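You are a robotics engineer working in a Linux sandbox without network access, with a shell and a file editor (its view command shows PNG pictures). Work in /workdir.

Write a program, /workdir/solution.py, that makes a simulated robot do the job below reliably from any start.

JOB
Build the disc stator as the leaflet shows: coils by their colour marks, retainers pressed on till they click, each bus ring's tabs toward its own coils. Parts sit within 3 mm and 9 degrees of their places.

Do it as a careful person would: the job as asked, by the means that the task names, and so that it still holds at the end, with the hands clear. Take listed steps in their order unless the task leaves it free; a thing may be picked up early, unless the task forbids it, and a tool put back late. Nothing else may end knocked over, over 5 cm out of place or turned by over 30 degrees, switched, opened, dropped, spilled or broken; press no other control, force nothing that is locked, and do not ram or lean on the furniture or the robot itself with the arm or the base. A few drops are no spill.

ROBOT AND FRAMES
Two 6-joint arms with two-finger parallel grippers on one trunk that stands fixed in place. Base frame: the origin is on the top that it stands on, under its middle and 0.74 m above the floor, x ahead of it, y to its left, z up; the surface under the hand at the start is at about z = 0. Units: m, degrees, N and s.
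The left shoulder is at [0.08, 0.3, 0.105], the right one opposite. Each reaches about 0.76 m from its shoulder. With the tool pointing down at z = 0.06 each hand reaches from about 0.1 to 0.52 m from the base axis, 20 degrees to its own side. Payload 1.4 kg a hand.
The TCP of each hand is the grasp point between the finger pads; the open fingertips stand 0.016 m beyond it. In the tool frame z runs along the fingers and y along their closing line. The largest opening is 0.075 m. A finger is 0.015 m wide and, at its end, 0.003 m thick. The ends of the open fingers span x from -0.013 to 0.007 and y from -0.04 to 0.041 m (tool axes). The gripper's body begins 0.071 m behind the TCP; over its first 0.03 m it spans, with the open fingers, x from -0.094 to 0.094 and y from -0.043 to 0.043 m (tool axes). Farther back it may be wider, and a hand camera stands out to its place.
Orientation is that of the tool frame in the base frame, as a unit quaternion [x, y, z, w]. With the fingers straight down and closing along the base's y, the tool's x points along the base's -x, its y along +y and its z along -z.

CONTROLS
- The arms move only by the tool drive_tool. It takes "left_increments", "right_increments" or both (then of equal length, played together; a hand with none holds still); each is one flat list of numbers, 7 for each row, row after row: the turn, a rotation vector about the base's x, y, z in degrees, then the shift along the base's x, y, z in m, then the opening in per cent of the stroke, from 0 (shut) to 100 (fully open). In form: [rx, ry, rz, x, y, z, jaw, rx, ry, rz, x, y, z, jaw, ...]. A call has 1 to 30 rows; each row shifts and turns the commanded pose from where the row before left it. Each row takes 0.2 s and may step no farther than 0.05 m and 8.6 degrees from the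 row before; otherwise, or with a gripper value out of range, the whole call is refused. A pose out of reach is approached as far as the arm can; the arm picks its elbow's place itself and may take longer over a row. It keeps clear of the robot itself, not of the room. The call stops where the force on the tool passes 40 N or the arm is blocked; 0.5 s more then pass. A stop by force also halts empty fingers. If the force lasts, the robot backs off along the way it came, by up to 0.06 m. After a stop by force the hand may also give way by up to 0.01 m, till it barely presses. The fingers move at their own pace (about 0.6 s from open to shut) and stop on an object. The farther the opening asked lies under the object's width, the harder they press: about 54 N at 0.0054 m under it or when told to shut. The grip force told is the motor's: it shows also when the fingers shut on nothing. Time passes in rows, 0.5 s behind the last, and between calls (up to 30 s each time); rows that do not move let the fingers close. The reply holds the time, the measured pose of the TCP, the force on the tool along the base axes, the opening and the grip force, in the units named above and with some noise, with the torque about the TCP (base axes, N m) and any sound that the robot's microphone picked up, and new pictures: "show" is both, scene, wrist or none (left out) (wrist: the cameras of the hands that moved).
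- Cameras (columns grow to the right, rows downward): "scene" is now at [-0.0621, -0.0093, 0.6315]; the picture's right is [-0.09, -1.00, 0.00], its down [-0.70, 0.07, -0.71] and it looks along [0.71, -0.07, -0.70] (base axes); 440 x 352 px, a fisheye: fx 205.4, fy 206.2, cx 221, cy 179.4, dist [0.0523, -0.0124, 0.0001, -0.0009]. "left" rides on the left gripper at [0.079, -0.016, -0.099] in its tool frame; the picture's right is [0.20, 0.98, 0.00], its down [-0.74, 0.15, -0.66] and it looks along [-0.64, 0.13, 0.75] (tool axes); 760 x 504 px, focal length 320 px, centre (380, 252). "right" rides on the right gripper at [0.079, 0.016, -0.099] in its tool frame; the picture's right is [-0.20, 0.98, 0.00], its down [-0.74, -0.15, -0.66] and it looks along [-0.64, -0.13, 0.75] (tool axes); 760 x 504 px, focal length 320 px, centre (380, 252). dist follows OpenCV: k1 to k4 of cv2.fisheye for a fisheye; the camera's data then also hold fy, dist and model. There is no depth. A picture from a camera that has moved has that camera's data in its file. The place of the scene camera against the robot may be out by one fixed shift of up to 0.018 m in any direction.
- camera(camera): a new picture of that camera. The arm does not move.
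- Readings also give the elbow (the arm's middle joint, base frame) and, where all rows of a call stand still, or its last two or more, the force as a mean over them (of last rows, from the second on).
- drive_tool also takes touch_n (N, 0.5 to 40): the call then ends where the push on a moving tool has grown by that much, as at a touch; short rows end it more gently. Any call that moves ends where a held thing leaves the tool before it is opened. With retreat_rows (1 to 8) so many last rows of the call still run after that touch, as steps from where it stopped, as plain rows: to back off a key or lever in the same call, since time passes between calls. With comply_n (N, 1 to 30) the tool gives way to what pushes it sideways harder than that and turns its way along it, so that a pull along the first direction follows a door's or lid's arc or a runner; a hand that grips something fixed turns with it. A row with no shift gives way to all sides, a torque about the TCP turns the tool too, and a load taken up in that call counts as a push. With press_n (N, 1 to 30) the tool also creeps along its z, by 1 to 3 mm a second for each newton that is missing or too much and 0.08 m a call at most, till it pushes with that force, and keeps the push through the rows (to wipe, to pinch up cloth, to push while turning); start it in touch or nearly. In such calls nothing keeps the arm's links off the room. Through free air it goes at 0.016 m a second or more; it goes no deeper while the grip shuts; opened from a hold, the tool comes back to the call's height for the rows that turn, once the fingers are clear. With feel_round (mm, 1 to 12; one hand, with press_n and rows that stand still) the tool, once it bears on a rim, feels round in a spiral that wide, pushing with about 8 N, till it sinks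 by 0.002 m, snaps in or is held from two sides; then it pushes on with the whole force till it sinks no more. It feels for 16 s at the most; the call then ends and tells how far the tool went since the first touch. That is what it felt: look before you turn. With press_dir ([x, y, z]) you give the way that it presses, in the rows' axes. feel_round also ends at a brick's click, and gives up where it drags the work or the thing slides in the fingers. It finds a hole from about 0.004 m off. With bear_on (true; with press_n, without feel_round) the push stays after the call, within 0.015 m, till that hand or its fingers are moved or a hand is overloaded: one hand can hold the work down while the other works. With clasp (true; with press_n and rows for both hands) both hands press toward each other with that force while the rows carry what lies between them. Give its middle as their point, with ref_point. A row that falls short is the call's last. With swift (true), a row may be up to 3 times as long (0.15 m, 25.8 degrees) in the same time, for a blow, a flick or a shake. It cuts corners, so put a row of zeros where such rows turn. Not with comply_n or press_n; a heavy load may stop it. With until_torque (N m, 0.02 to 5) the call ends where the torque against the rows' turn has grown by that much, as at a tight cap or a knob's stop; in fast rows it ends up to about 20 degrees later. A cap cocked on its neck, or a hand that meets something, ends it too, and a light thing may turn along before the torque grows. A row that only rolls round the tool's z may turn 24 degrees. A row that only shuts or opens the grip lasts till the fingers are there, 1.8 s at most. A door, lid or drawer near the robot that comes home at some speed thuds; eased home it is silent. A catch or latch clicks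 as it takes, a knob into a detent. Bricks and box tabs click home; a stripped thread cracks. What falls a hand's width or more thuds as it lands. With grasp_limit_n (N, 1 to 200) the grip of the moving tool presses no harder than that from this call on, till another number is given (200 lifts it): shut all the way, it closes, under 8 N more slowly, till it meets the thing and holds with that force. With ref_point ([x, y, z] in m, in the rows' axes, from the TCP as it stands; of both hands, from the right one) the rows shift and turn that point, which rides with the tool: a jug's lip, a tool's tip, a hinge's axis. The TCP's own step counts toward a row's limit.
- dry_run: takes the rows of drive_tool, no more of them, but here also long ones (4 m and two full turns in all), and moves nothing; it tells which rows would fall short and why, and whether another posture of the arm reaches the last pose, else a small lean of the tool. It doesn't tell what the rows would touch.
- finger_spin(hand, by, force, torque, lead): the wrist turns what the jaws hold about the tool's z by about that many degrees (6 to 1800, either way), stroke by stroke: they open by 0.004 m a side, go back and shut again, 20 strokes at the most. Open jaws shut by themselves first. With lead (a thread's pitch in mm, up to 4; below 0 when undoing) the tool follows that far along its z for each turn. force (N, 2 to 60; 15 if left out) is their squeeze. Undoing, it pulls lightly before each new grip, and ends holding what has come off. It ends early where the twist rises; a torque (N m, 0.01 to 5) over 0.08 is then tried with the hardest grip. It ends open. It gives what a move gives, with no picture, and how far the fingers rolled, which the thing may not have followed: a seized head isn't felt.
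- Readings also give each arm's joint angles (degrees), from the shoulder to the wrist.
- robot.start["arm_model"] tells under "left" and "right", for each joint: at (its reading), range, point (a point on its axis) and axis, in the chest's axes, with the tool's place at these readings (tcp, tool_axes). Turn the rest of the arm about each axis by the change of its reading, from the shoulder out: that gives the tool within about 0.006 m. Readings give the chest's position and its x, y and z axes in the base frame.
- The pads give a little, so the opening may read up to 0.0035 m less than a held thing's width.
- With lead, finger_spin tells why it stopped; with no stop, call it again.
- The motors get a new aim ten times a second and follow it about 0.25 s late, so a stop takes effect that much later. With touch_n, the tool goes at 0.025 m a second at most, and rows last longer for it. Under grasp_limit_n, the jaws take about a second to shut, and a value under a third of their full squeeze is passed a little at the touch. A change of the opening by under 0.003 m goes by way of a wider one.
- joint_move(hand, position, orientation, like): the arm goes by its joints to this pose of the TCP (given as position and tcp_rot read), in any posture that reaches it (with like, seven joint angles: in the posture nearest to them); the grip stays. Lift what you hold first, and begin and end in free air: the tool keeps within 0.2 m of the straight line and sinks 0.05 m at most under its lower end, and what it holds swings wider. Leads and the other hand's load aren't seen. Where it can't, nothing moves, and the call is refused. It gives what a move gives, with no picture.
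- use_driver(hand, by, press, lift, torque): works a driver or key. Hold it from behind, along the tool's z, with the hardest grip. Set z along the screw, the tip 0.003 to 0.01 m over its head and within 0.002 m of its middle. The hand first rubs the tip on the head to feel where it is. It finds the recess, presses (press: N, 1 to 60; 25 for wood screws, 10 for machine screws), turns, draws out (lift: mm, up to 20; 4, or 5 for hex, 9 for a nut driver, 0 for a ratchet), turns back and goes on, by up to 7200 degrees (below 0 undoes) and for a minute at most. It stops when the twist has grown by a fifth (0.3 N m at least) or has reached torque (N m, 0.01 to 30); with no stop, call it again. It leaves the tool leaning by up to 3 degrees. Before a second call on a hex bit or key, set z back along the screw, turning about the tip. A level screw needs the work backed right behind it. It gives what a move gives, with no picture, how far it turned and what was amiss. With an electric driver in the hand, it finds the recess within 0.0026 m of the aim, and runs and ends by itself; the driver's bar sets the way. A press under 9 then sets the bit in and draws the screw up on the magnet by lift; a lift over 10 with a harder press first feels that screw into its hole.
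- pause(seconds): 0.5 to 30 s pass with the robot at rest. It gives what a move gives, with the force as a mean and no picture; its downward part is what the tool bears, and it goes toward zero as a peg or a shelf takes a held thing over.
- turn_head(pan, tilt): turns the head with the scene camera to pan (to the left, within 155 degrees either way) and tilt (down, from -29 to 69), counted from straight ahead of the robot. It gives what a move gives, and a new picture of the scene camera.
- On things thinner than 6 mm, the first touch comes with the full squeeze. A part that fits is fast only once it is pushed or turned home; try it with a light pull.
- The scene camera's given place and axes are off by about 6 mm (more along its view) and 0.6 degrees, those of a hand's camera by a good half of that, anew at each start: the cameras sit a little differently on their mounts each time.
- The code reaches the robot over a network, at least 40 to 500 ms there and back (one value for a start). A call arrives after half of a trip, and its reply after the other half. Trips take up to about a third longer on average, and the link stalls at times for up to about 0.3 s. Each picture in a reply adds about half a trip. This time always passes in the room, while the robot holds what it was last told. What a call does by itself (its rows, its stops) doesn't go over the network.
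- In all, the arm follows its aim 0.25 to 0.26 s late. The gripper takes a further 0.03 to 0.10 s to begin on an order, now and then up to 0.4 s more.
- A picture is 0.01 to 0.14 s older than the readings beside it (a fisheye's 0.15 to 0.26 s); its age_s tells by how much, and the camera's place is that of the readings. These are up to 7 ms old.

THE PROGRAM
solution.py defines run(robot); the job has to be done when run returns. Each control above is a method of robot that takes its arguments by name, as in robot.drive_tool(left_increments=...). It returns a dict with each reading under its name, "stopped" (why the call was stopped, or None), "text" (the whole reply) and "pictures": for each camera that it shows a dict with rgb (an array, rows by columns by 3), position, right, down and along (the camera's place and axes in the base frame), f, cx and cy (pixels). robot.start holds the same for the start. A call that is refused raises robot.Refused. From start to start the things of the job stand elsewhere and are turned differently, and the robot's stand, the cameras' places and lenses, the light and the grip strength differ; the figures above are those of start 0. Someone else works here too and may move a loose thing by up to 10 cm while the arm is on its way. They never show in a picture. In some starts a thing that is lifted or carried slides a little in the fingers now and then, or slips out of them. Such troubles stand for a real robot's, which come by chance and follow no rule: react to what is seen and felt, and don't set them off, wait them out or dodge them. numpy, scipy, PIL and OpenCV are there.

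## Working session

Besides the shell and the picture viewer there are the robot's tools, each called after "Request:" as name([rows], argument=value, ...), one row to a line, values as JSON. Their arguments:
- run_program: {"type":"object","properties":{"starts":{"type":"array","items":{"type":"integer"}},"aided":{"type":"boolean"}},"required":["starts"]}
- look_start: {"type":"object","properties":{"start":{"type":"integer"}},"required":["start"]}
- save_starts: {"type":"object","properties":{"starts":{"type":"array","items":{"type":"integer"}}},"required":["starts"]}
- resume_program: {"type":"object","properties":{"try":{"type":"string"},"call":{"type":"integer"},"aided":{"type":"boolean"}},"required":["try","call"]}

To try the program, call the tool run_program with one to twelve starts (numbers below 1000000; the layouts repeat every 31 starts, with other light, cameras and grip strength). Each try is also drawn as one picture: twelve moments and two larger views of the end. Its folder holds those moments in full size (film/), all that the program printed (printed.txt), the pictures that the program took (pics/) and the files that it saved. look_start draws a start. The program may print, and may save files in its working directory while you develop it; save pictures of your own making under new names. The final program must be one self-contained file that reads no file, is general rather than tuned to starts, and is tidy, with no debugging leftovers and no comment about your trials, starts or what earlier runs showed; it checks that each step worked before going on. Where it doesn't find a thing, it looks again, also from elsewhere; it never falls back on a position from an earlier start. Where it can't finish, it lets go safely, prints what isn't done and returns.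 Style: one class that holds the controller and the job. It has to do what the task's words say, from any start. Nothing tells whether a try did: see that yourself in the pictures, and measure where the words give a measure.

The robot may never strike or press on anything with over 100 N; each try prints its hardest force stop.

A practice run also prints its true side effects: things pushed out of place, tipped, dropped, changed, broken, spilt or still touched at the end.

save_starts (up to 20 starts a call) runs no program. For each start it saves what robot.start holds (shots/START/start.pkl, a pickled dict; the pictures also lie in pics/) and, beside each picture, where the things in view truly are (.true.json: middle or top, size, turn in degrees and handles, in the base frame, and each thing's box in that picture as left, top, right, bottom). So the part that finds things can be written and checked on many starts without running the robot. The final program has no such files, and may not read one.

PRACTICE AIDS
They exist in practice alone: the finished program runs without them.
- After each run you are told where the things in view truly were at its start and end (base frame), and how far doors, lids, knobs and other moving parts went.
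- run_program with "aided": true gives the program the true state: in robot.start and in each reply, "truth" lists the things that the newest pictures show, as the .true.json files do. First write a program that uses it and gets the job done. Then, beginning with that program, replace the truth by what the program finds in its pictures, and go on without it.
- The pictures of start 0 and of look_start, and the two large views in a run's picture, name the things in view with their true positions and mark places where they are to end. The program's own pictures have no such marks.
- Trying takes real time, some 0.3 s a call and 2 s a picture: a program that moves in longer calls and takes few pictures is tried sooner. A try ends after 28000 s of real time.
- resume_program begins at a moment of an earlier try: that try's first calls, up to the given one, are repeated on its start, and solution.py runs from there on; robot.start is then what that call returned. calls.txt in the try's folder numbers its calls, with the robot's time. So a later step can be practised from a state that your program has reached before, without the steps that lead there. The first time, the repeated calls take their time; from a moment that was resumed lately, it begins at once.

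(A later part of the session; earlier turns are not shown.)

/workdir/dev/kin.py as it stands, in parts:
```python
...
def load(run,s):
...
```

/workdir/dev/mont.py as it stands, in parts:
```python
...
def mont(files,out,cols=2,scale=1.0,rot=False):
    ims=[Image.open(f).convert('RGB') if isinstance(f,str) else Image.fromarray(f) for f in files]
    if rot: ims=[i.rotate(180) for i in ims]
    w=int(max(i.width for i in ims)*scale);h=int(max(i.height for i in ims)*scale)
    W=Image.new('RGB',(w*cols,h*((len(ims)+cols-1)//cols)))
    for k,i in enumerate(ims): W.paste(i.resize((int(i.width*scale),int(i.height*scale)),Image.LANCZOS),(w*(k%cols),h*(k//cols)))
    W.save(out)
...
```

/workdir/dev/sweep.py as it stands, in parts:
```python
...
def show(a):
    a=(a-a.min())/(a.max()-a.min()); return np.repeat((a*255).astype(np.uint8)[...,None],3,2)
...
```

```bash
mkdir -p /workdir/src; cd /workdir/src; cat > a_geometry.py <<'E'
"""Builds the disc stator in the leaflet's order: six coils, six retainers, three bus rings.

Everything is located by fitting the edges of its shape to a hand-camera picture. The cameras are
calibrated on the fingers and the arms on the yoke, and each part is lined up with its seat in a
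picture that shows both. Poses are 4x4 matrices in metres; shapes are drawn in millimetres.
"""
from itertools import product
from types import SimpleNamespace as Record

import cv2
import numpy as np
from scipy.optimize import least_squares
from scipy.spatial import ConvexHull
from scipy.spatial.transform import Rotation

MM = 1e-3
RED, YELLOW, BLUE, WHITE, COPPER, DARK, PLAIN = range(7)
COLOURS = ('red', 'yellow', 'blue', 'white')


# ---------------------------------------------------------------- poses

def frame(turn=None, place=(0, 0, 0)):
    pose = np.eye(4)
    if turn is not None:
        pose[:3, :3] = turn
    pose[:3, 3] = place
    return pose


def inverse(pose):
    return frame(pose[:3, :3].T, -pose[:3, :3].T @ pose[:3, 3])


def apply(pose, points):
    return points @ pose[:3, :3].T + pose[:3, 3]


def spin(vector):
    return cv2.Rodrigues(np.array(vector, float))[0]


def nudge(step):
    """The pose of a shift and a rotation vector."""
    return frame(spin(step[3:]), step[:3])


def offset(first, second):
    """The shift and rotation vector that lead from one pose to another, in the first one's axes."""
    change = inverse(first) @ second
    return np.r_[change[:3, 3], Rotation.from_matrix(change[:3, :3]).as_rotvec()]


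def flat(x=0, y=0, z=0, yaw=0):
    return frame(spin([0, 0, np.radians(yaw)]), (x, y, z))


def raised(pose, height):
    return flat(z=height) @ pose


def bearing(vector):
    return np.degrees(np.arctan2(vector[1], vector[0]))


def levelled(pose):
    return flat(*pose[:2, 3], yaw=bearing(pose[:2, 0]))


def apart(first, second):
    return np.linalg.norm(first[:2, 3] - second[:2, 3])


def pointing(heading, pitch=0, lean=0):
    """A tool with its fingers down, its camera looking along the heading."""
    turn = Rotation.from_euler('ZYX', [heading, -pitch, lean], degrees=True).as_matrix()
    return frame(turn @ np.diag([-1, 1, -1]))


def grid(step, *spans):
    """Shifts along x, y and z, up to the given spans either way."""
    axes = [np.arange(-(span // step), span // step + 1) * step for span in spans]
    return np.stack(np.meshgrid(*axes), -1).reshape(-1, 3)


# ---------------------------------------------------------------- shapes

def arc(radius, start, end, count):
    angles = np.radians(np.linspace(start, end, count))
    return np.c_[np.cos(angles), np.sin(angles)] * radius


def polygon(radius, sides):
    return arc(radius, 0, 360, sides + 1)[:-1]


def trapezoid(inner, outer, short, long):
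    return np.array([[inner, -short], [outer, -long], [outer, long], [inner, short]])


def rounded(corners, width):
    """The outline that keeps the given distance from a convex polygon."""
    sides = np.roll(corners, -1, axis=0) - corners
    outward = [bearing(side) - 90 for side in sides]
    return np.vstack([corner + arc(width, start, start + (end - start) % 360, 4)
                      for corner, start, end in zip(corners, np.roll(outward, 1), outward)])


def lifted(outline, height):
    return np.c_[outline, np.full(len(outline), height)] * MM


def solid(*corners):
    """A convex body, as its bounding planes."""
    return np.unique(ConvexHull(np.vstack(corners)).equations.round(6), axis=0)


def prism(outline, bottom, top):
    return solid(lifted(outline, bottom), lifted(outline, top))


def edges(corners, counts, shade, plane=(0, 0, 1), closed=True, sharp=1, facing=0, trim=0.12):
    """Samples of an outline. Each row holds a point, the directions along and out of the outline,
    the shade inside, whether that shade ends there, and whether it shows only on the near (1) or
    far (-1) side."""
    ends = np.roll(corners, -1, axis=0)[:len(corners) - (not closed)]
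    rows = []
    for start, end, count in zip(corners, ends, np.broadcast_to(counts, len(ends))):
        along = (end - start) / np.linalg.norm(end - start)
        out = np.cross(along, plane) / np.linalg.norm(np.cross(along, plane))
        for share in np.linspace(trim, 1 - trim, count) if count > 1 else [0.5] * count:
            rows.append(np.r_[start + share * (end - start), along, out, shade, sharp, facing])
    return np.array(rows)


def moved(pose, rows):
    turn = pose[:3, :3].T
    return np.c_[apply(pose, rows[:, :3]), rows[:, 3:6] @ turn, rows[:, 6:9] @ turn, rows[:, 9:]]


PIN_RADIUS, DISC_TOP, TOOTH_TOP, HUB_TOP, POST_TOP = 51.15, 10, 34.27, 37, 67.2


def yoke_shape():
    """Tooth k lies at 60 k degrees, beside a mark of colour k modulo 3."""
    mark = np.vstack([arc(87.3, -17.97, 17.97, 17), arc(73.36, 17.97, -17.97, 15)])
    top, foot = trapezoid(44.25, 58.12, 10.2, 18.83), trapezoid(42.7, 59.5, 11.2, 20.5)
    tooth = np.vstack([lifted(foot, DISC_TOP), lifted(foot, 29), lifted(top, TOOTH_TOP)])
    pin = np.vstack([lifted(polygon(3.3, 8) + (PIN_RADIUS, 0), z) for z in (TOOTH_TOP, 41)])
    post, tip = polygon(11.6, 6), lifted(polygon(8.77, 6), POST_TOP)
    rows = [edges(tip, 4, PLAIN, sharp=0, trim=0.2)]
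    bodies = [prism(polygon(90, 24), 0, DISC_TOP - 1), prism(polygon(15.3, 12), DISC_TOP, HUB_TOP),
              solid(lifted(post, HUB_TOP), lifted(post, 60), tip)]
    for k in range(6):
        turn = flat(yaw=60 * k)
        rows += [moved(turn, edges(lifted(mark, DISC_TOP), [1] * 16 + [6] + [1] * 14 + [6], k % 3, trim=0.18)),
                 moved(turn, edges(lifted(top, TOOTH_TOP), [5, 10, 5, 6], PLAIN, sharp=0))]
        bodies += [solid(apply(turn, tooth)), solid(apply(turn, pin))]
    return Record(edges=np.vstack(rows), bodies=bodies)


def leaflet_shape():
    """The board that leans back from its foot along the y axis."""
    face = np.array([[55, 210, 80], [0, 210, 0], [0, -210, 0], [55, -210, 80]]) * MM
    back = lifted(trapezoid(0, 193, 210, 210), 0), lifted(trapezoid(180, 193, 210, 210), 265)
    rows = edges(face, [6, 30, 6], WHITE, plane=(-80, 0, 55), closed=False, trim=0.04)
    return Record(edges=rows, bodies=[solid(*back)])


def finger_sections(width, side):
    """The four corners of one finger at each of its bends, from the tip up, in the tool's frame."""
    levels = [(16.03, 2.83, -5.91), (-10.95, 7.57, -27.15), (-46, 22.18, -58), (-70, 25, -80)]
    corners = np.array([[(6, thick, z), (6, 0, z), (far, 0, z), (far, thick, z)] for z, thick, far in levels])
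    return (corners * MM + (0, width / 2, 0)) * (1, side, 1)


def finger_shape(width):
    rows, bodies = [], []
    for side in (-1, 1):
        sections = finger_sections(width, side)
        outer = edges(sections[:3, 0], [14, 20], DARK, (1, 0, 0), closed=False, trim=0.1)
        inner = edges(np.array([sections[0, 1], sections[0, 2], sections[1, 2]]), [4, 20], DARK, (0, 1, 0),
                      closed=False, trim=0.18)
        outer[:, 6:9], inner[:, 6:9] = (0, side, 0), (0, -side, 0)
        rows += [outer, inner]
        bodies += [solid(*sections[:2]), solid(*sections[1:])]
    bodies.append(prism(trapezoid(-94, 10, 65, 65), -150, -70))
    return Record(edges=np.vstack(rows), bodies=bodies)


def gripper_points(width):
    """Points over the fingers, the gripper's body and the camera, for checks of clearance."""
    points = [np.array(list(product((-94, -45, 10), (-65, -30, 0, 30, 65), (-71, -160)))) * MM,
              np.array([(x, y, z) for x, z in ((62, -115), (96, -85), (112, -103)) for y in (-42, 0, 42)]) * MM]
    for side in (-1, 1):
        sections = finger_sections(width, side)
        for low, high, count in zip(sections, sections[1:], (8, 5, 3)):
            slices = np.linspace(low, high, count)
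            points += [np.linspace(slices[:, a], slices[:, b], 6).reshape(-1, 3) for a, b in ((0, 3), (1, 2))]
    return np.vstack(points)


def grip(heading, width, centre=0, cost=0):
    """A way to hold a part: the tool's heading in the part's frame, and where the jaws meet it."""
    return Record(heading=heading, width=width * MM, centre=centre * MM, cost=cost)


def coil_shape(colour):
    """The long side lies toward +x; the leads stand on the short side."""
    window = trapezoid(-8.55, 8.55, 11.3, 21.05)
    rim, counts = rounded(window, 7.97), [0, 0, 0, 9, 1, 1, 1, 18, 1, 1, 1, 9, 0, 0, 0, 10]
    rows = [edges(lifted(rim, 23.2), counts, colour, facing=-1, trim=0.05),
            edges(lifted(rim, 21.5), counts, colour, facing=1, trim=0.05),
            edges(lifted(rim, 0), counts, colour, facing=1, sharp=0, trim=0.05),
            edges(lifted(window[::-1], 23.2), [7, 14, 7, 8], colour, sharp=0)]
    leads = [prism(polygon(1.2, 4) + (-12.6, y), 23.2, 31) for y in (-10, 10)]
    return Record(name=f'{COLOURS[colour]} coil', shade=colour, edges=np.vstack(rows),
                  bodies=[prism(rim, 0, 23.2)] + leads, height=23.2 * MM, radius=30 * MM, tips=11 * MM, repeat=360,
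                  grips=[grip(90, 33), grip(270, 33), grip(0, 58, 8.55, 6), grip(180, 58, 8.55, 6)])


def retainer_shape():
    rim = polygon(14, 60)
    rows = [edges(lifted(polygon(13.9, 60), 12), 1, WHITE, facing=-1),
            edges(lifted(rim, 12), 1, WHITE, facing=1, sharp=0), edges(lifted(rim, 0), 1, WHITE, facing=1)]
    return Record(name='retainer', shade=WHITE, edges=np.vstack(rows), bodies=[prism(polygon(14, 24), 0, 12)],
                  height=12 * MM, radius=14 * MM, tips=3 * MM, repeat=15,
                  grips=[grip(heading, 28) for heading in range(0, 360, 15)])


def ring_shape(colour):
    """The tabs lie along x, at two corners of the hexagonal hole."""
    rim, tab = polygon(22, 60), trapezoid(23, 32.9, 5.92, 5.92)
    rows = [edges(lifted(rim, 7.9), 1, colour, facing=-1), edges(lifted(rim, 7.9), 1, colour, facing=1, sharp=0),
            edges(lifted(rim, 0), 1, colour, facing=1),
            edges(lifted(polygon(11.87, 6)[::-1], 7.9), 6, colour, sharp=0, trim=0.15)]
    rows += [edges(lifted(side * tab, 4.17), 5, COPPER, closed=False, trim=0.2) for side in (1, -1)]
    return Record(name=f'{COLOURS[colour]} bus ring', shade=colour, edges=np.vstack(rows),
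                  bodies=[prism(polygon(22, 24), 0, 7.9), prism(np.vstack([tab, -tab]), 3.2, 4.17)],
                  height=8 * MM, radius=33 * MM, tips=1.5 * MM, repeat=180,
                  grips=[grip(end + aside, 44, cost=abs(aside) / 10) for end in (0, 180) for aside in (0, 30, -30)])


YOKE, LEAFLET, RETAINER = yoke_shape(), leaflet_shape(), retainer_shape()
COILS, RINGS = [coil_shape(colour) for colour in range(3)], [ring_shape(colour) for colour in range(3)]
COLUMN = Record(bodies=[prism(polygon(60, 12), 0, 450)])

E
cat > b_vision.py <<'E'

# ---------------------------------------------------------------- vision

def ramp(values, start, end):
    return np.clip((values - start) / (end - start), 0, 1)


def shades(rgb, table):
    """How much each pixel looks like each shade; white and dark are judged against the table's colour."""
    red, green, blue = cv2.split(rgb + 2)
    top, low = np.maximum(np.maximum(red, green), blue), np.minimum(np.minimum(red, green), blue)
    warm = (green - blue) / np.maximum(red - blue, 1)
    return [ramp(1 - np.maximum(green, blue) / red, 0.2, 0.6) * ramp(warm, 0.3, 0.15),
            ramp(1 - blue / np.minimum(red, green * 1.2), 0.25, 0.6) * ramp(warm, 0.45, 0.65),
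            ramp(1 - red / blue, 0.4, 0.68),
            ramp(red / float(table[0]), 1.15, 1.75) * ramp(1 - low / top, 0.35, 0.22),
            ramp(1 - blue / red, 0.15, 0.4) * ramp(warm, 0.1, 0.22) * ramp(warm, 0.65, 0.5),
            ramp(top / float(table.max()), 0.85, 0.45),
            np.ones_like(red)]


def given_pose(picture):
    axes = np.c_[picture['right'], picture['down'], picture['along']]
    return frame(Rotation.from_matrix(axes).as_matrix(), picture['position'])


def make_view(picture, pose, table=None):
    """A picture with its camera's lens and pose."""
    rgb = picture['rgb'].astype(np.float32)
    view = Record(rgb=rgb, pose=pose, size=np.array(rgb.shape[1::-1]), dist=picture.get('dist'),
                  focal=np.array([picture['f'], picture.get('fy', picture['f'])]),
                  centre=np.array([picture['cx'], picture['cy']]) - 0.5)
    if table is None:
        pixels, shown = image_of(view, grid(0.01, 0.2, 0.45, 0) + (0.25, 0, 0))
        table = np.median(sample(rgb, pixels[None, shown])[0], axis=0)
    view.table, view.shades = table, shades(rgb, table)
    return view


def project(view, points):
    """The pixels of points in the camera's frame."""
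    slopes = points[..., :2] / np.maximum(points[..., 2:], 1e-3)
    if view.dist is not None:
        radius = np.linalg.norm(slopes, axis=-1, keepdims=True) + 1e-9
        angle = np.arctan(radius)
        slopes = slopes * angle / radius * np.polyval([*view.dist[::-1], 1], angle ** 2)
    return slopes * view.focal + view.centre


def image_of(view, points):
    """The pixels of points in the base frame, and which of them lie in the picture."""
    local = apply(inverse(view.pose), points)
    pixels = project(view, local)
    return pixels, (local[:, 2] > 0.02) & (pixels > 4).all(1) & (pixels < view.size - 5).all(1)


def ground(view, pixel, height):
    """Where a pixel's ray meets a level plane."""
    slopes = (pixel - view.centre) / view.focal
    if view.dist is not None:
        slopes = cv2.fisheye.undistortPoints(slopes[None, None], np.eye(3), np.array(view.dist, float))[0, 0]
    ray = view.pose[:3, :3] @ np.r_[slopes, 1]
    return view.pose[:3, 3] + ray * (height - view.pose[2, 3]) / min(ray[2], -1e-3)


def sample(image, pixels):
    pixels = pixels.astype(np.float32)
    return cv2.remap(image, pixels[..., 0], pixels[..., 1], cv2.INTER_LINEAR, borderMode=cv2.BORDER_REPLICATE)


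def hidden(view, points, things, margin):
    """Which points lie behind any of the things, given as shape and pose and grown by the margin."""
    covered = np.zeros(len(points), bool)
    for shape, pose in things:
        local, eye = apply(inverse(pose), points), apply(inverse(pose), view.pose[:3, 3])
        for planes in shape.bodies:
            here, there = (place @ planes[:, :3].T + planes[:, 3] - margin for place in (local, eye))
            share = here / np.where(np.abs(here - there) < 1e-9, 1e-9, here - there)
            enters = np.where(here > 0, np.where(there <= 0, share, 2), 0).max(1)
            covered |= enters < np.where((here <= 0) & (there > 0), share, 1).min(1)
    return covered


def turned_to(view, rows):
    """The rays to edge samples, and which samples lie on the side of their shape where they show."""
    rays = rows[:, :3] - view.pose[:3, 3]
    rays /= np.linalg.norm(rays, axis=1, keepdims=True)
    return rays, (rows[:, 11] == 0) | (rows[:, 11] * (rays * rows[:, 6:9]).sum(1) < -0.05)


def visible(view, shape, pose, others):
    rows = moved(pose, shape.edges)
    points, (rays, shown) = rows[:, :3], turned_to(view, rows)
    return (shown & image_of(view, points)[1] & ~hidden(view, points, [(shape, pose)], -0.3 * MM)
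            & ~hidden(view, points - 12 * MM * rays, [(shape, pose)], 0.8 * MM)
            & ~hidden(view, points - 3 * MM * rays, others, MM))


def find_edges(view, rows, reach):
    """Seeks each edge sample (in the camera's frame) across its outline, up to so many pixels away.
    Gives the pixels, the outline's normals and which samples were found."""
    pixels = project(view, rows[:, :3])
    along, out = (project(view, rows[:, :3] + 1e-4 * way) - pixels for way in (rows[:, 3:6], rows[:, 6:9]))
    along /= np.linalg.norm(along, axis=1, keepdims=True) + 1e-12
    normals = along[:, ::-1] * (1, -1)
    normals *= np.where((normals * out).sum(1, keepdims=True) < 0, -1, 1)
    steps = np.arange(-reach - 2.5, reach + 2.6, 0.5)
    lines = pixels[:, None] + steps[:, None] * normals[:, None]
    rgb = sum(sample(view.rgb, lines + side * along[:, None]) for side in (-0.8, 0, 0.8)) / 3
    like = np.zeros(lines.shape[:2])
    for shade in np.unique(rows[:, 9]).astype(int):
        like[rows[:, 9] == shade] = sample(view.shades[shade], lines[rows[:, 9] == shade])
    slope = np.linalg.norm(rgb[:, 2:] - rgb[:, :-2], axis=2)
    before, here, after = slope[:, 2:-4], slope[:, 3:-3], slope[:, 4:-2]
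    belongs = like[:, :-8] - rows[:, 10:11] * like[:, 8:]
    peak = (here >= before) & (here > after) & (belongs > 0.3) & (here > 5)
    score = peak * np.sqrt(here) * belongs * np.exp(-0.5 * (steps[4:-4] / reach) ** 2)
    best = np.arange(len(rows)), score.argmax(1)
    bend = np.minimum(before[best] - 2 * here[best] + after[best], -1e-6)
    shift = steps[4:-4][best[1]] + 0.25 * (before[best] - after[best]) / bend
    return pixels + shift[:, None] * normals, normals, score[best] > 0


def fit(view, shape, pose, others, spread, reaches=(8, 5, 3, 2, 2)):
    """Fits a shape's edges to the picture, from a pose that may be off by the spread (mm and degrees).
    Gives the pose, its information matrix and how many of the visible edge samples agree."""
    first, back = pose, inverse(view.pose)
    prior = np.diag(np.r_[np.multiply(spread[:3], MM), np.radians(spread[3:])] ** -2)
    for reach in reaches:
        rows = shape.edges[visible(view, shape, pose, others) & ((shape.edges[:, 10] > 0) | (reach <= 3))]
        if len(rows) < 8:
            return Record(pose=first, information=np.zeros((6, 6)), count=0, share=0)
        pixels, normals, found = find_edges(view, moved(back @ pose, rows), reach)
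        points, pixels, normals = rows[found, :3], pixels[found], normals[found]
        scale = max(0.35, reach / 5)
        for _ in range(4):
            local = apply(back @ pose, points)
            errors = ((project(view, local) - pixels) * normals).sum(1)
            slopes = np.c_[normals, -(normals * local[:, :2]).sum(1) / local[:, 2]] * view.focal[0] / local[:, 2:]
            slopes = slopes @ (back @ pose)[:3, :3]
            jacobian = np.c_[slopes, np.cross(points, slopes)]
            weighted = jacobian.T / (1 + (errors / scale) ** 2) / (3 * scale) ** 2
            information = weighted @ jacobian
            pose = pose @ nudge(-np.linalg.solve(information + prior, weighted @ errors + prior @ offset(first, pose)))
    count = int((np.abs(errors) < 1).sum())
    return Record(pose=pose, information=information, count=count, share=count / len(rows))


def search(view, shape, poses, shifts, depth):
    """Moves each pose by the shift at which the shape's outline best divides its shades from their
    surroundings, judged so deep on either side. Gives the scores and poses, the best first."""
    back, ranked = inverse(view.pose), []
    steps = (shifts @ back[:3, :3].T)[:, None]
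    for pose in poses:
        rows = moved(pose, shape.edges)
        rows = moved(back, rows[turned_to(view, rows)[1] & (rows[:, 10] > 0)])
        rows = rows[np.linspace(0, len(rows) - 1, 48).astype(int)]
        score = np.zeros(len(shifts))
        for shade, side in product(np.unique(rows[:, 9]).astype(int), (1, -1)):
            own = rows[rows[:, 9] == shade]
            score += side * sample(view.shades[shade], project(view, own[:, :3] - side * depth * own[:, 6:9] + steps)).mean(1) * len(own)
        ranked.append((score.max() / len(rows), frame(place=shifts[score.argmax()]) @ pose))
    return sorted(ranked, key=lambda entry: -entry[0])


def blobs(view, shade, others):
    """The places on the table of patches of one shade that have about the size of a part."""
    mask = (view.shades[shade] > (0.75 if shade == WHITE else 0.45)).astype(np.uint8)
    _, _, stats, centres = cv2.connectedComponentsWithStats(mask)
    for area, centre in zip(stats[1:, cv2.CC_STAT_AREA], centres[1:]):
        place = ground(view, centre, 0.012)
        size = area * (np.linalg.norm(place - view.pose[:3, 3]) / view.focal[0] / MM) ** 2
        if area >= 8 and 120 < size < 7000 and not hidden(view, place[None], others, 0)[0]:
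            yield flat(*place[:2])


def identify(view, shapes, guess, others):
    """Which of the shapes stands on the table about there, with its fit."""
    fits = []
    for shape in shapes:
        turns = [guess @ flat(yaw=yaw) for yaw in range(0, shape.repeat, 15)]
        for score, pose in search(view, shape, turns, grid(2 * MM, 15 * MM, 15 * MM, 0), 2 * MM)[:2]:
            if score > 0.25:
                fits.append((shape, fit(view, shape, pose, others, (10, 10, 2, 1, 1, 15))))
    fits = [(shape, found) for shape, found in fits if found.share > 0.65 and found.count > 0.25 * len(shape.edges)]
    return max(fits, key=lambda entry: entry[1].share, default=(None, None))

E
cat > ../dev/t_vis.py <<'E'
import sys,pickle,json,time
exec(open('/workdir/src/a_geometry.py').read()); exec(open('/workdir/src/b_vision.py').read())
sys.path.insert(0,'/workdir/dev'); from mont import mont
np.set_printoptions(suppress=True,linewidth=200,precision=2)
def truth(s):
    th={}
    for c in ['scene','left','right']:
        for t in json.load(open(f'/workdir/shots/{s}/pics/000_{c}.true.json'))['things']: th[(t['name'],tuple(t['centre']))]=t
    return list(th.values())
if __name__=='__main__':
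  out=[]
  for s in range(31):
    st=pickle.load(open(f'/workdir/shots/{s}/start.pkl','rb')); T=truth(s)
    p=st['pictures']['scene']; v=make_view(p,given_pose(p)); t=time.time()
    y=search(v,YOKE,[flat(0.33,0.05,yaw=a) for a in range(0,180,12)],grid(0.008,0.22,0.4,0),0.007)
    l=search(v,LEAFLET,[flat(0.58,0.1,yaw=a) for a in range(-24,25,3)],grid(0.007,0.15,0.35,0),0.01)
    ty=[a for a in T if 'yoke' in a['name']][0]; tl=[a for a in T if 'leaf' in a['name']]
    msg=''
    if tl:
        f=flat(*tl[0]['centre'][:2],yaw=tl[0]['yaw']+90)@flat(-0.0965); o=offset(f,l[0][1]); msg=str(o[:2]*1e3)+' %.0f'%np.degrees(o[5])
    print(s,v.table,'yoke %.2f'%y[0][0],(y[0][1][:2,3]-ty['centre'][:2])*1e3,round(bearing(y[0][1][:2,0])),'leaf %.2f'%l[0][0],msg,'%.1fs'%(time.time()-t))
    im=cv2.resize(p['rgb'],None,fx=1.5,fy=1.5)
    for sh,po in((YOKE,y[0][1]),(LEAFLET,l[0][1])):
        for u in image_of(v,apply(po,sh.edges[:,:3]))[0][::2]: cv2.circle(im,tuple((u*1.5).round().astype(int)),1,(0,255,0),-1)
    for u in image_of(v,apply(l[0][1],np.array([[0.18,y,0.265] for y in(-.21,0,.21)])))[0]: cv2.circle(im,tuple((u*1.5).round().astype(int)),2,(255,0,255),-1)
    for k in range(4):
        for b in blobs(v,k,[(LEAFLET,l[0][1])]):
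            if apart(b,y[0][1])>0.1: cv2.circle(im,tuple((image_of(v,b[None,:3,3]+(0,0,0.012))[0][0]*1.5).round().astype(int)),9,[(255,0,0),(255,255,0),(0,128,255),(255,255,255)][k],1)
    out.append(im)
  mont([out[i] for i in (0,4,12,13,17,24,27,29,9)],'/workdir/view/a.png',3)
E
cd ../dev; python3 t_vis.py
```

```text
0 [83.09 85.31 91.66] yoke 0.52 [ 10. -22.] 84 leaf 0.98 [  5.69 -22.72] -1 1.1s
1 [ 91.13 102.24 123.43] yoke 0.54 [ 2. 10.] 96 leaf 0.92  1.0s
2 [88.03 92.36 99.16] yoke 0.55 [-6. 18.] 96 leaf 0.97 [ 1.95 17.65] -1 1.0s
3 [ 94.53 100.17 108.14] yoke 0.56 [26.  0.] 96 leaf 0.80 [31.44 -2.86] -1 1.0s
4 [ 87.29  96.31 104.47] yoke 0.60 [ 2. 10.] 96 leaf 0.93  1.0s
5 [ 96.75  96.5  102.62] yoke 0.55 [10.  2.] 96 leaf 0.83 [12.59 10.17] 1 1.0s
6 [79.56 81.4  85.53] yoke 0.49 [ 4. 18.] 96 leaf 0.87 [13.46 17.68] 0 1.0s
7 [78.39 86.75 96.56] yoke 0.57 [ 2. -2.] 96 leaf 0.79 [ 7.5 -5. ] 3 1.0s
8 [77.85 82.11 88.62] yoke 0.52 [2. 2.] 96 leaf 0.80  1.0s
9 [86.75 89.01 95.22] yoke 0.58 [18. 18.] 96 leaf 0.95  1.0sTraceback (most recent call last):
  File "/workdir/dev/t_vis.py", line 17, in <module>
    ty=[a for a in T if 'yoke' in a['name']][0]; tl=[a for a in T if 'leaf' in a['name']]
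       ~~~~~~~~~~~~~~~~~~~~~~~~~~~~~~~~~~~~~^^^
IndexError: list index out of range
```

View /workdir/view/a.png

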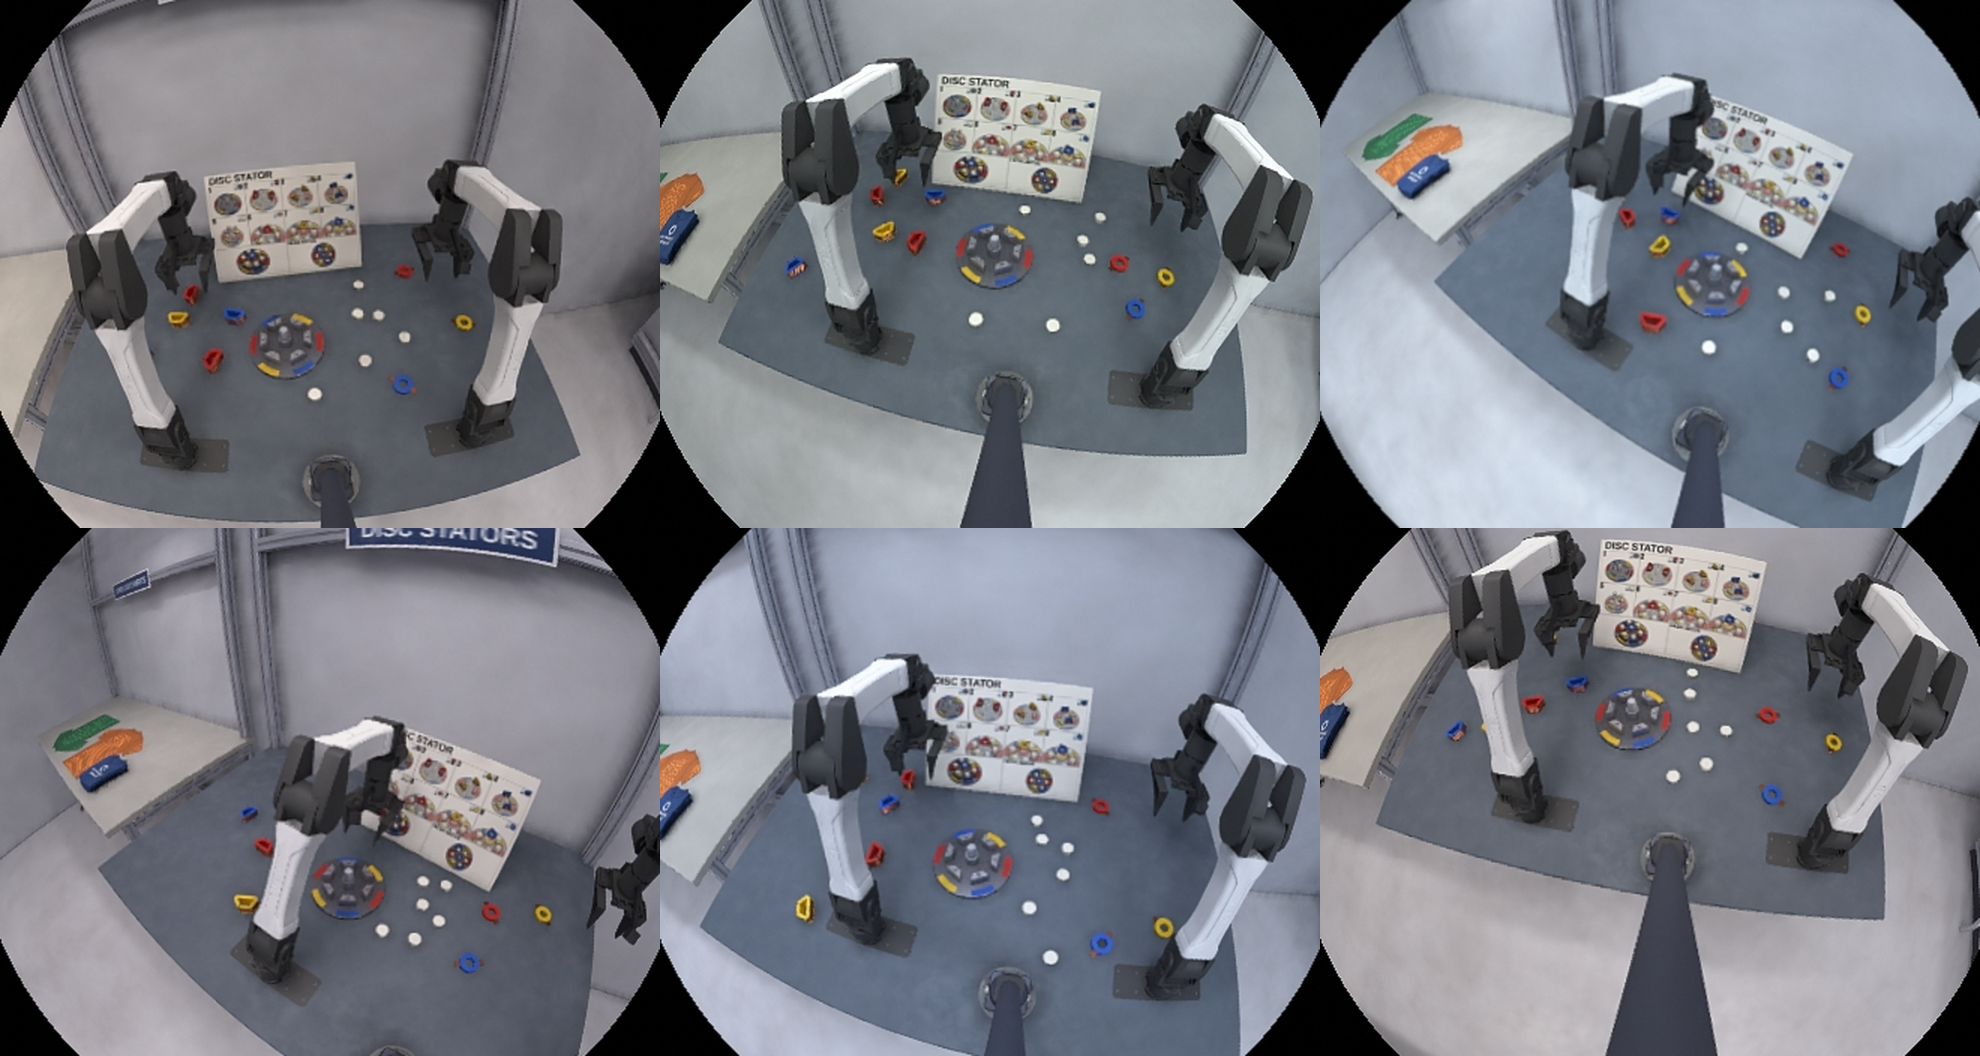

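```bash
cd /workdir/dev; sed -i "s/ty=\[a for a in T if 'yoke' in a\['name'\]\]\[0\]/ty=([a for a in T if 'yoke' in a['name']]+[dict(centre=[0,0])])[0]/; s/(0,4,12,13,17,24,27,29,9)/(0,4,12,13,17,24,27,29,10)/" t_vis.py; python3 t_vis.py | tail -21
```

```text
10 [ 88.39  92.64 103.55] yoke 0.49 [322.  82.] 96 leaf 0.77 [-0.5 -7. ] 3 1.1s
11 [79.03 85.   93.78] yoke 0.59 [274. 130.] 96 leaf 0.94 [-1.68  0.85] -1 1.0s
12 [ 91.12 102.95 119.45] yoke 0.56 [2. 0.] 96 leaf 0.86  1.0s
13 [ 86.41  89.8  101.36] yoke 0.55 [ 2. -6.] 96 leaf 0.82  1.0s
14 [ 90.04  94.2  101.  ] yoke 0.53 [18.  2.] 96 leaf 0.93  1.0s
15 [112.14 112.97 121.92] yoke 0.53 [ 2. -6.] 96 leaf 0.84 [ 0.35 -5.98] 0 1.0s
16 [ 84.27  90.77 101.3 ] yoke 0.55 [ 18. -10.] 96 leaf 0.76 [28.52 -4.32] 1 1.0s
17 [ 85.95  96.03 114.87] yoke 0.53 [12.  8.] 96 leaf 0.90 [25.97 -5.09] -1 1.0s
18 [77.85 84.36 95.72] yoke 0.56 [ 4. -6.] 96 leaf 0.92 [13.69 -6.89] -1 1.0s
19 [81.12 82.94 88.09] yoke 0.59 [ 2. 10.] 96 leaf 0.87  0.9s
20 [77.07 83.88 96.31] yoke 0.56 [ 2. 14.] 96 leaf 0.77 [ 9.19 11.19] 3 0.9s
21 [76.97 75.03 79.35] yoke 0.54 [-6. 10.] 84 leaf 0.96 [-4.94  8.44] 0 1.0s
22 [ 88.18  96.1  111.3 ] yoke 0.55 [ 2. -6.] 96 leaf 0.81  1.0s
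23 [ 95.   105.09 124.4 ] yoke 0.66 [4. 6.] 96 leaf 0.90  1.1s
24 [ 93.33  97.03 107.04] yoke 0.56 [ 2. -8.] 96 leaf 0.91 [ 1.77 -7.28] -1 1.0s
25 [77.24 81.09 90.88] yoke 0.57 [ 2. 10.] 84 leaf 0.76  1.0s
26 [ 93.09  98.36 107.68] yoke 0.57 [10.  2.] 96 leaf 0.94  1.0s
27 [ 93.15  96.03 106.98] yoke 0.53 [314.  74.] 96 leaf 0.77 [ 1.44 -4.87] 0 1.0s
28 [ 93.03  97.75 106.47] yoke 0.49 [10.  2.] 96 leaf 0.87  1.0s
29 [ 88.29  93.56 100.31] yoke 0.55 [12.  2.] 96 leaf 0.97  1.0s
30 [66.68 71.   80.47] yoke 0.60 [ 2. -6.] 84 leaf 0.96 [  5.5 -10. ] 0 1.0s
```

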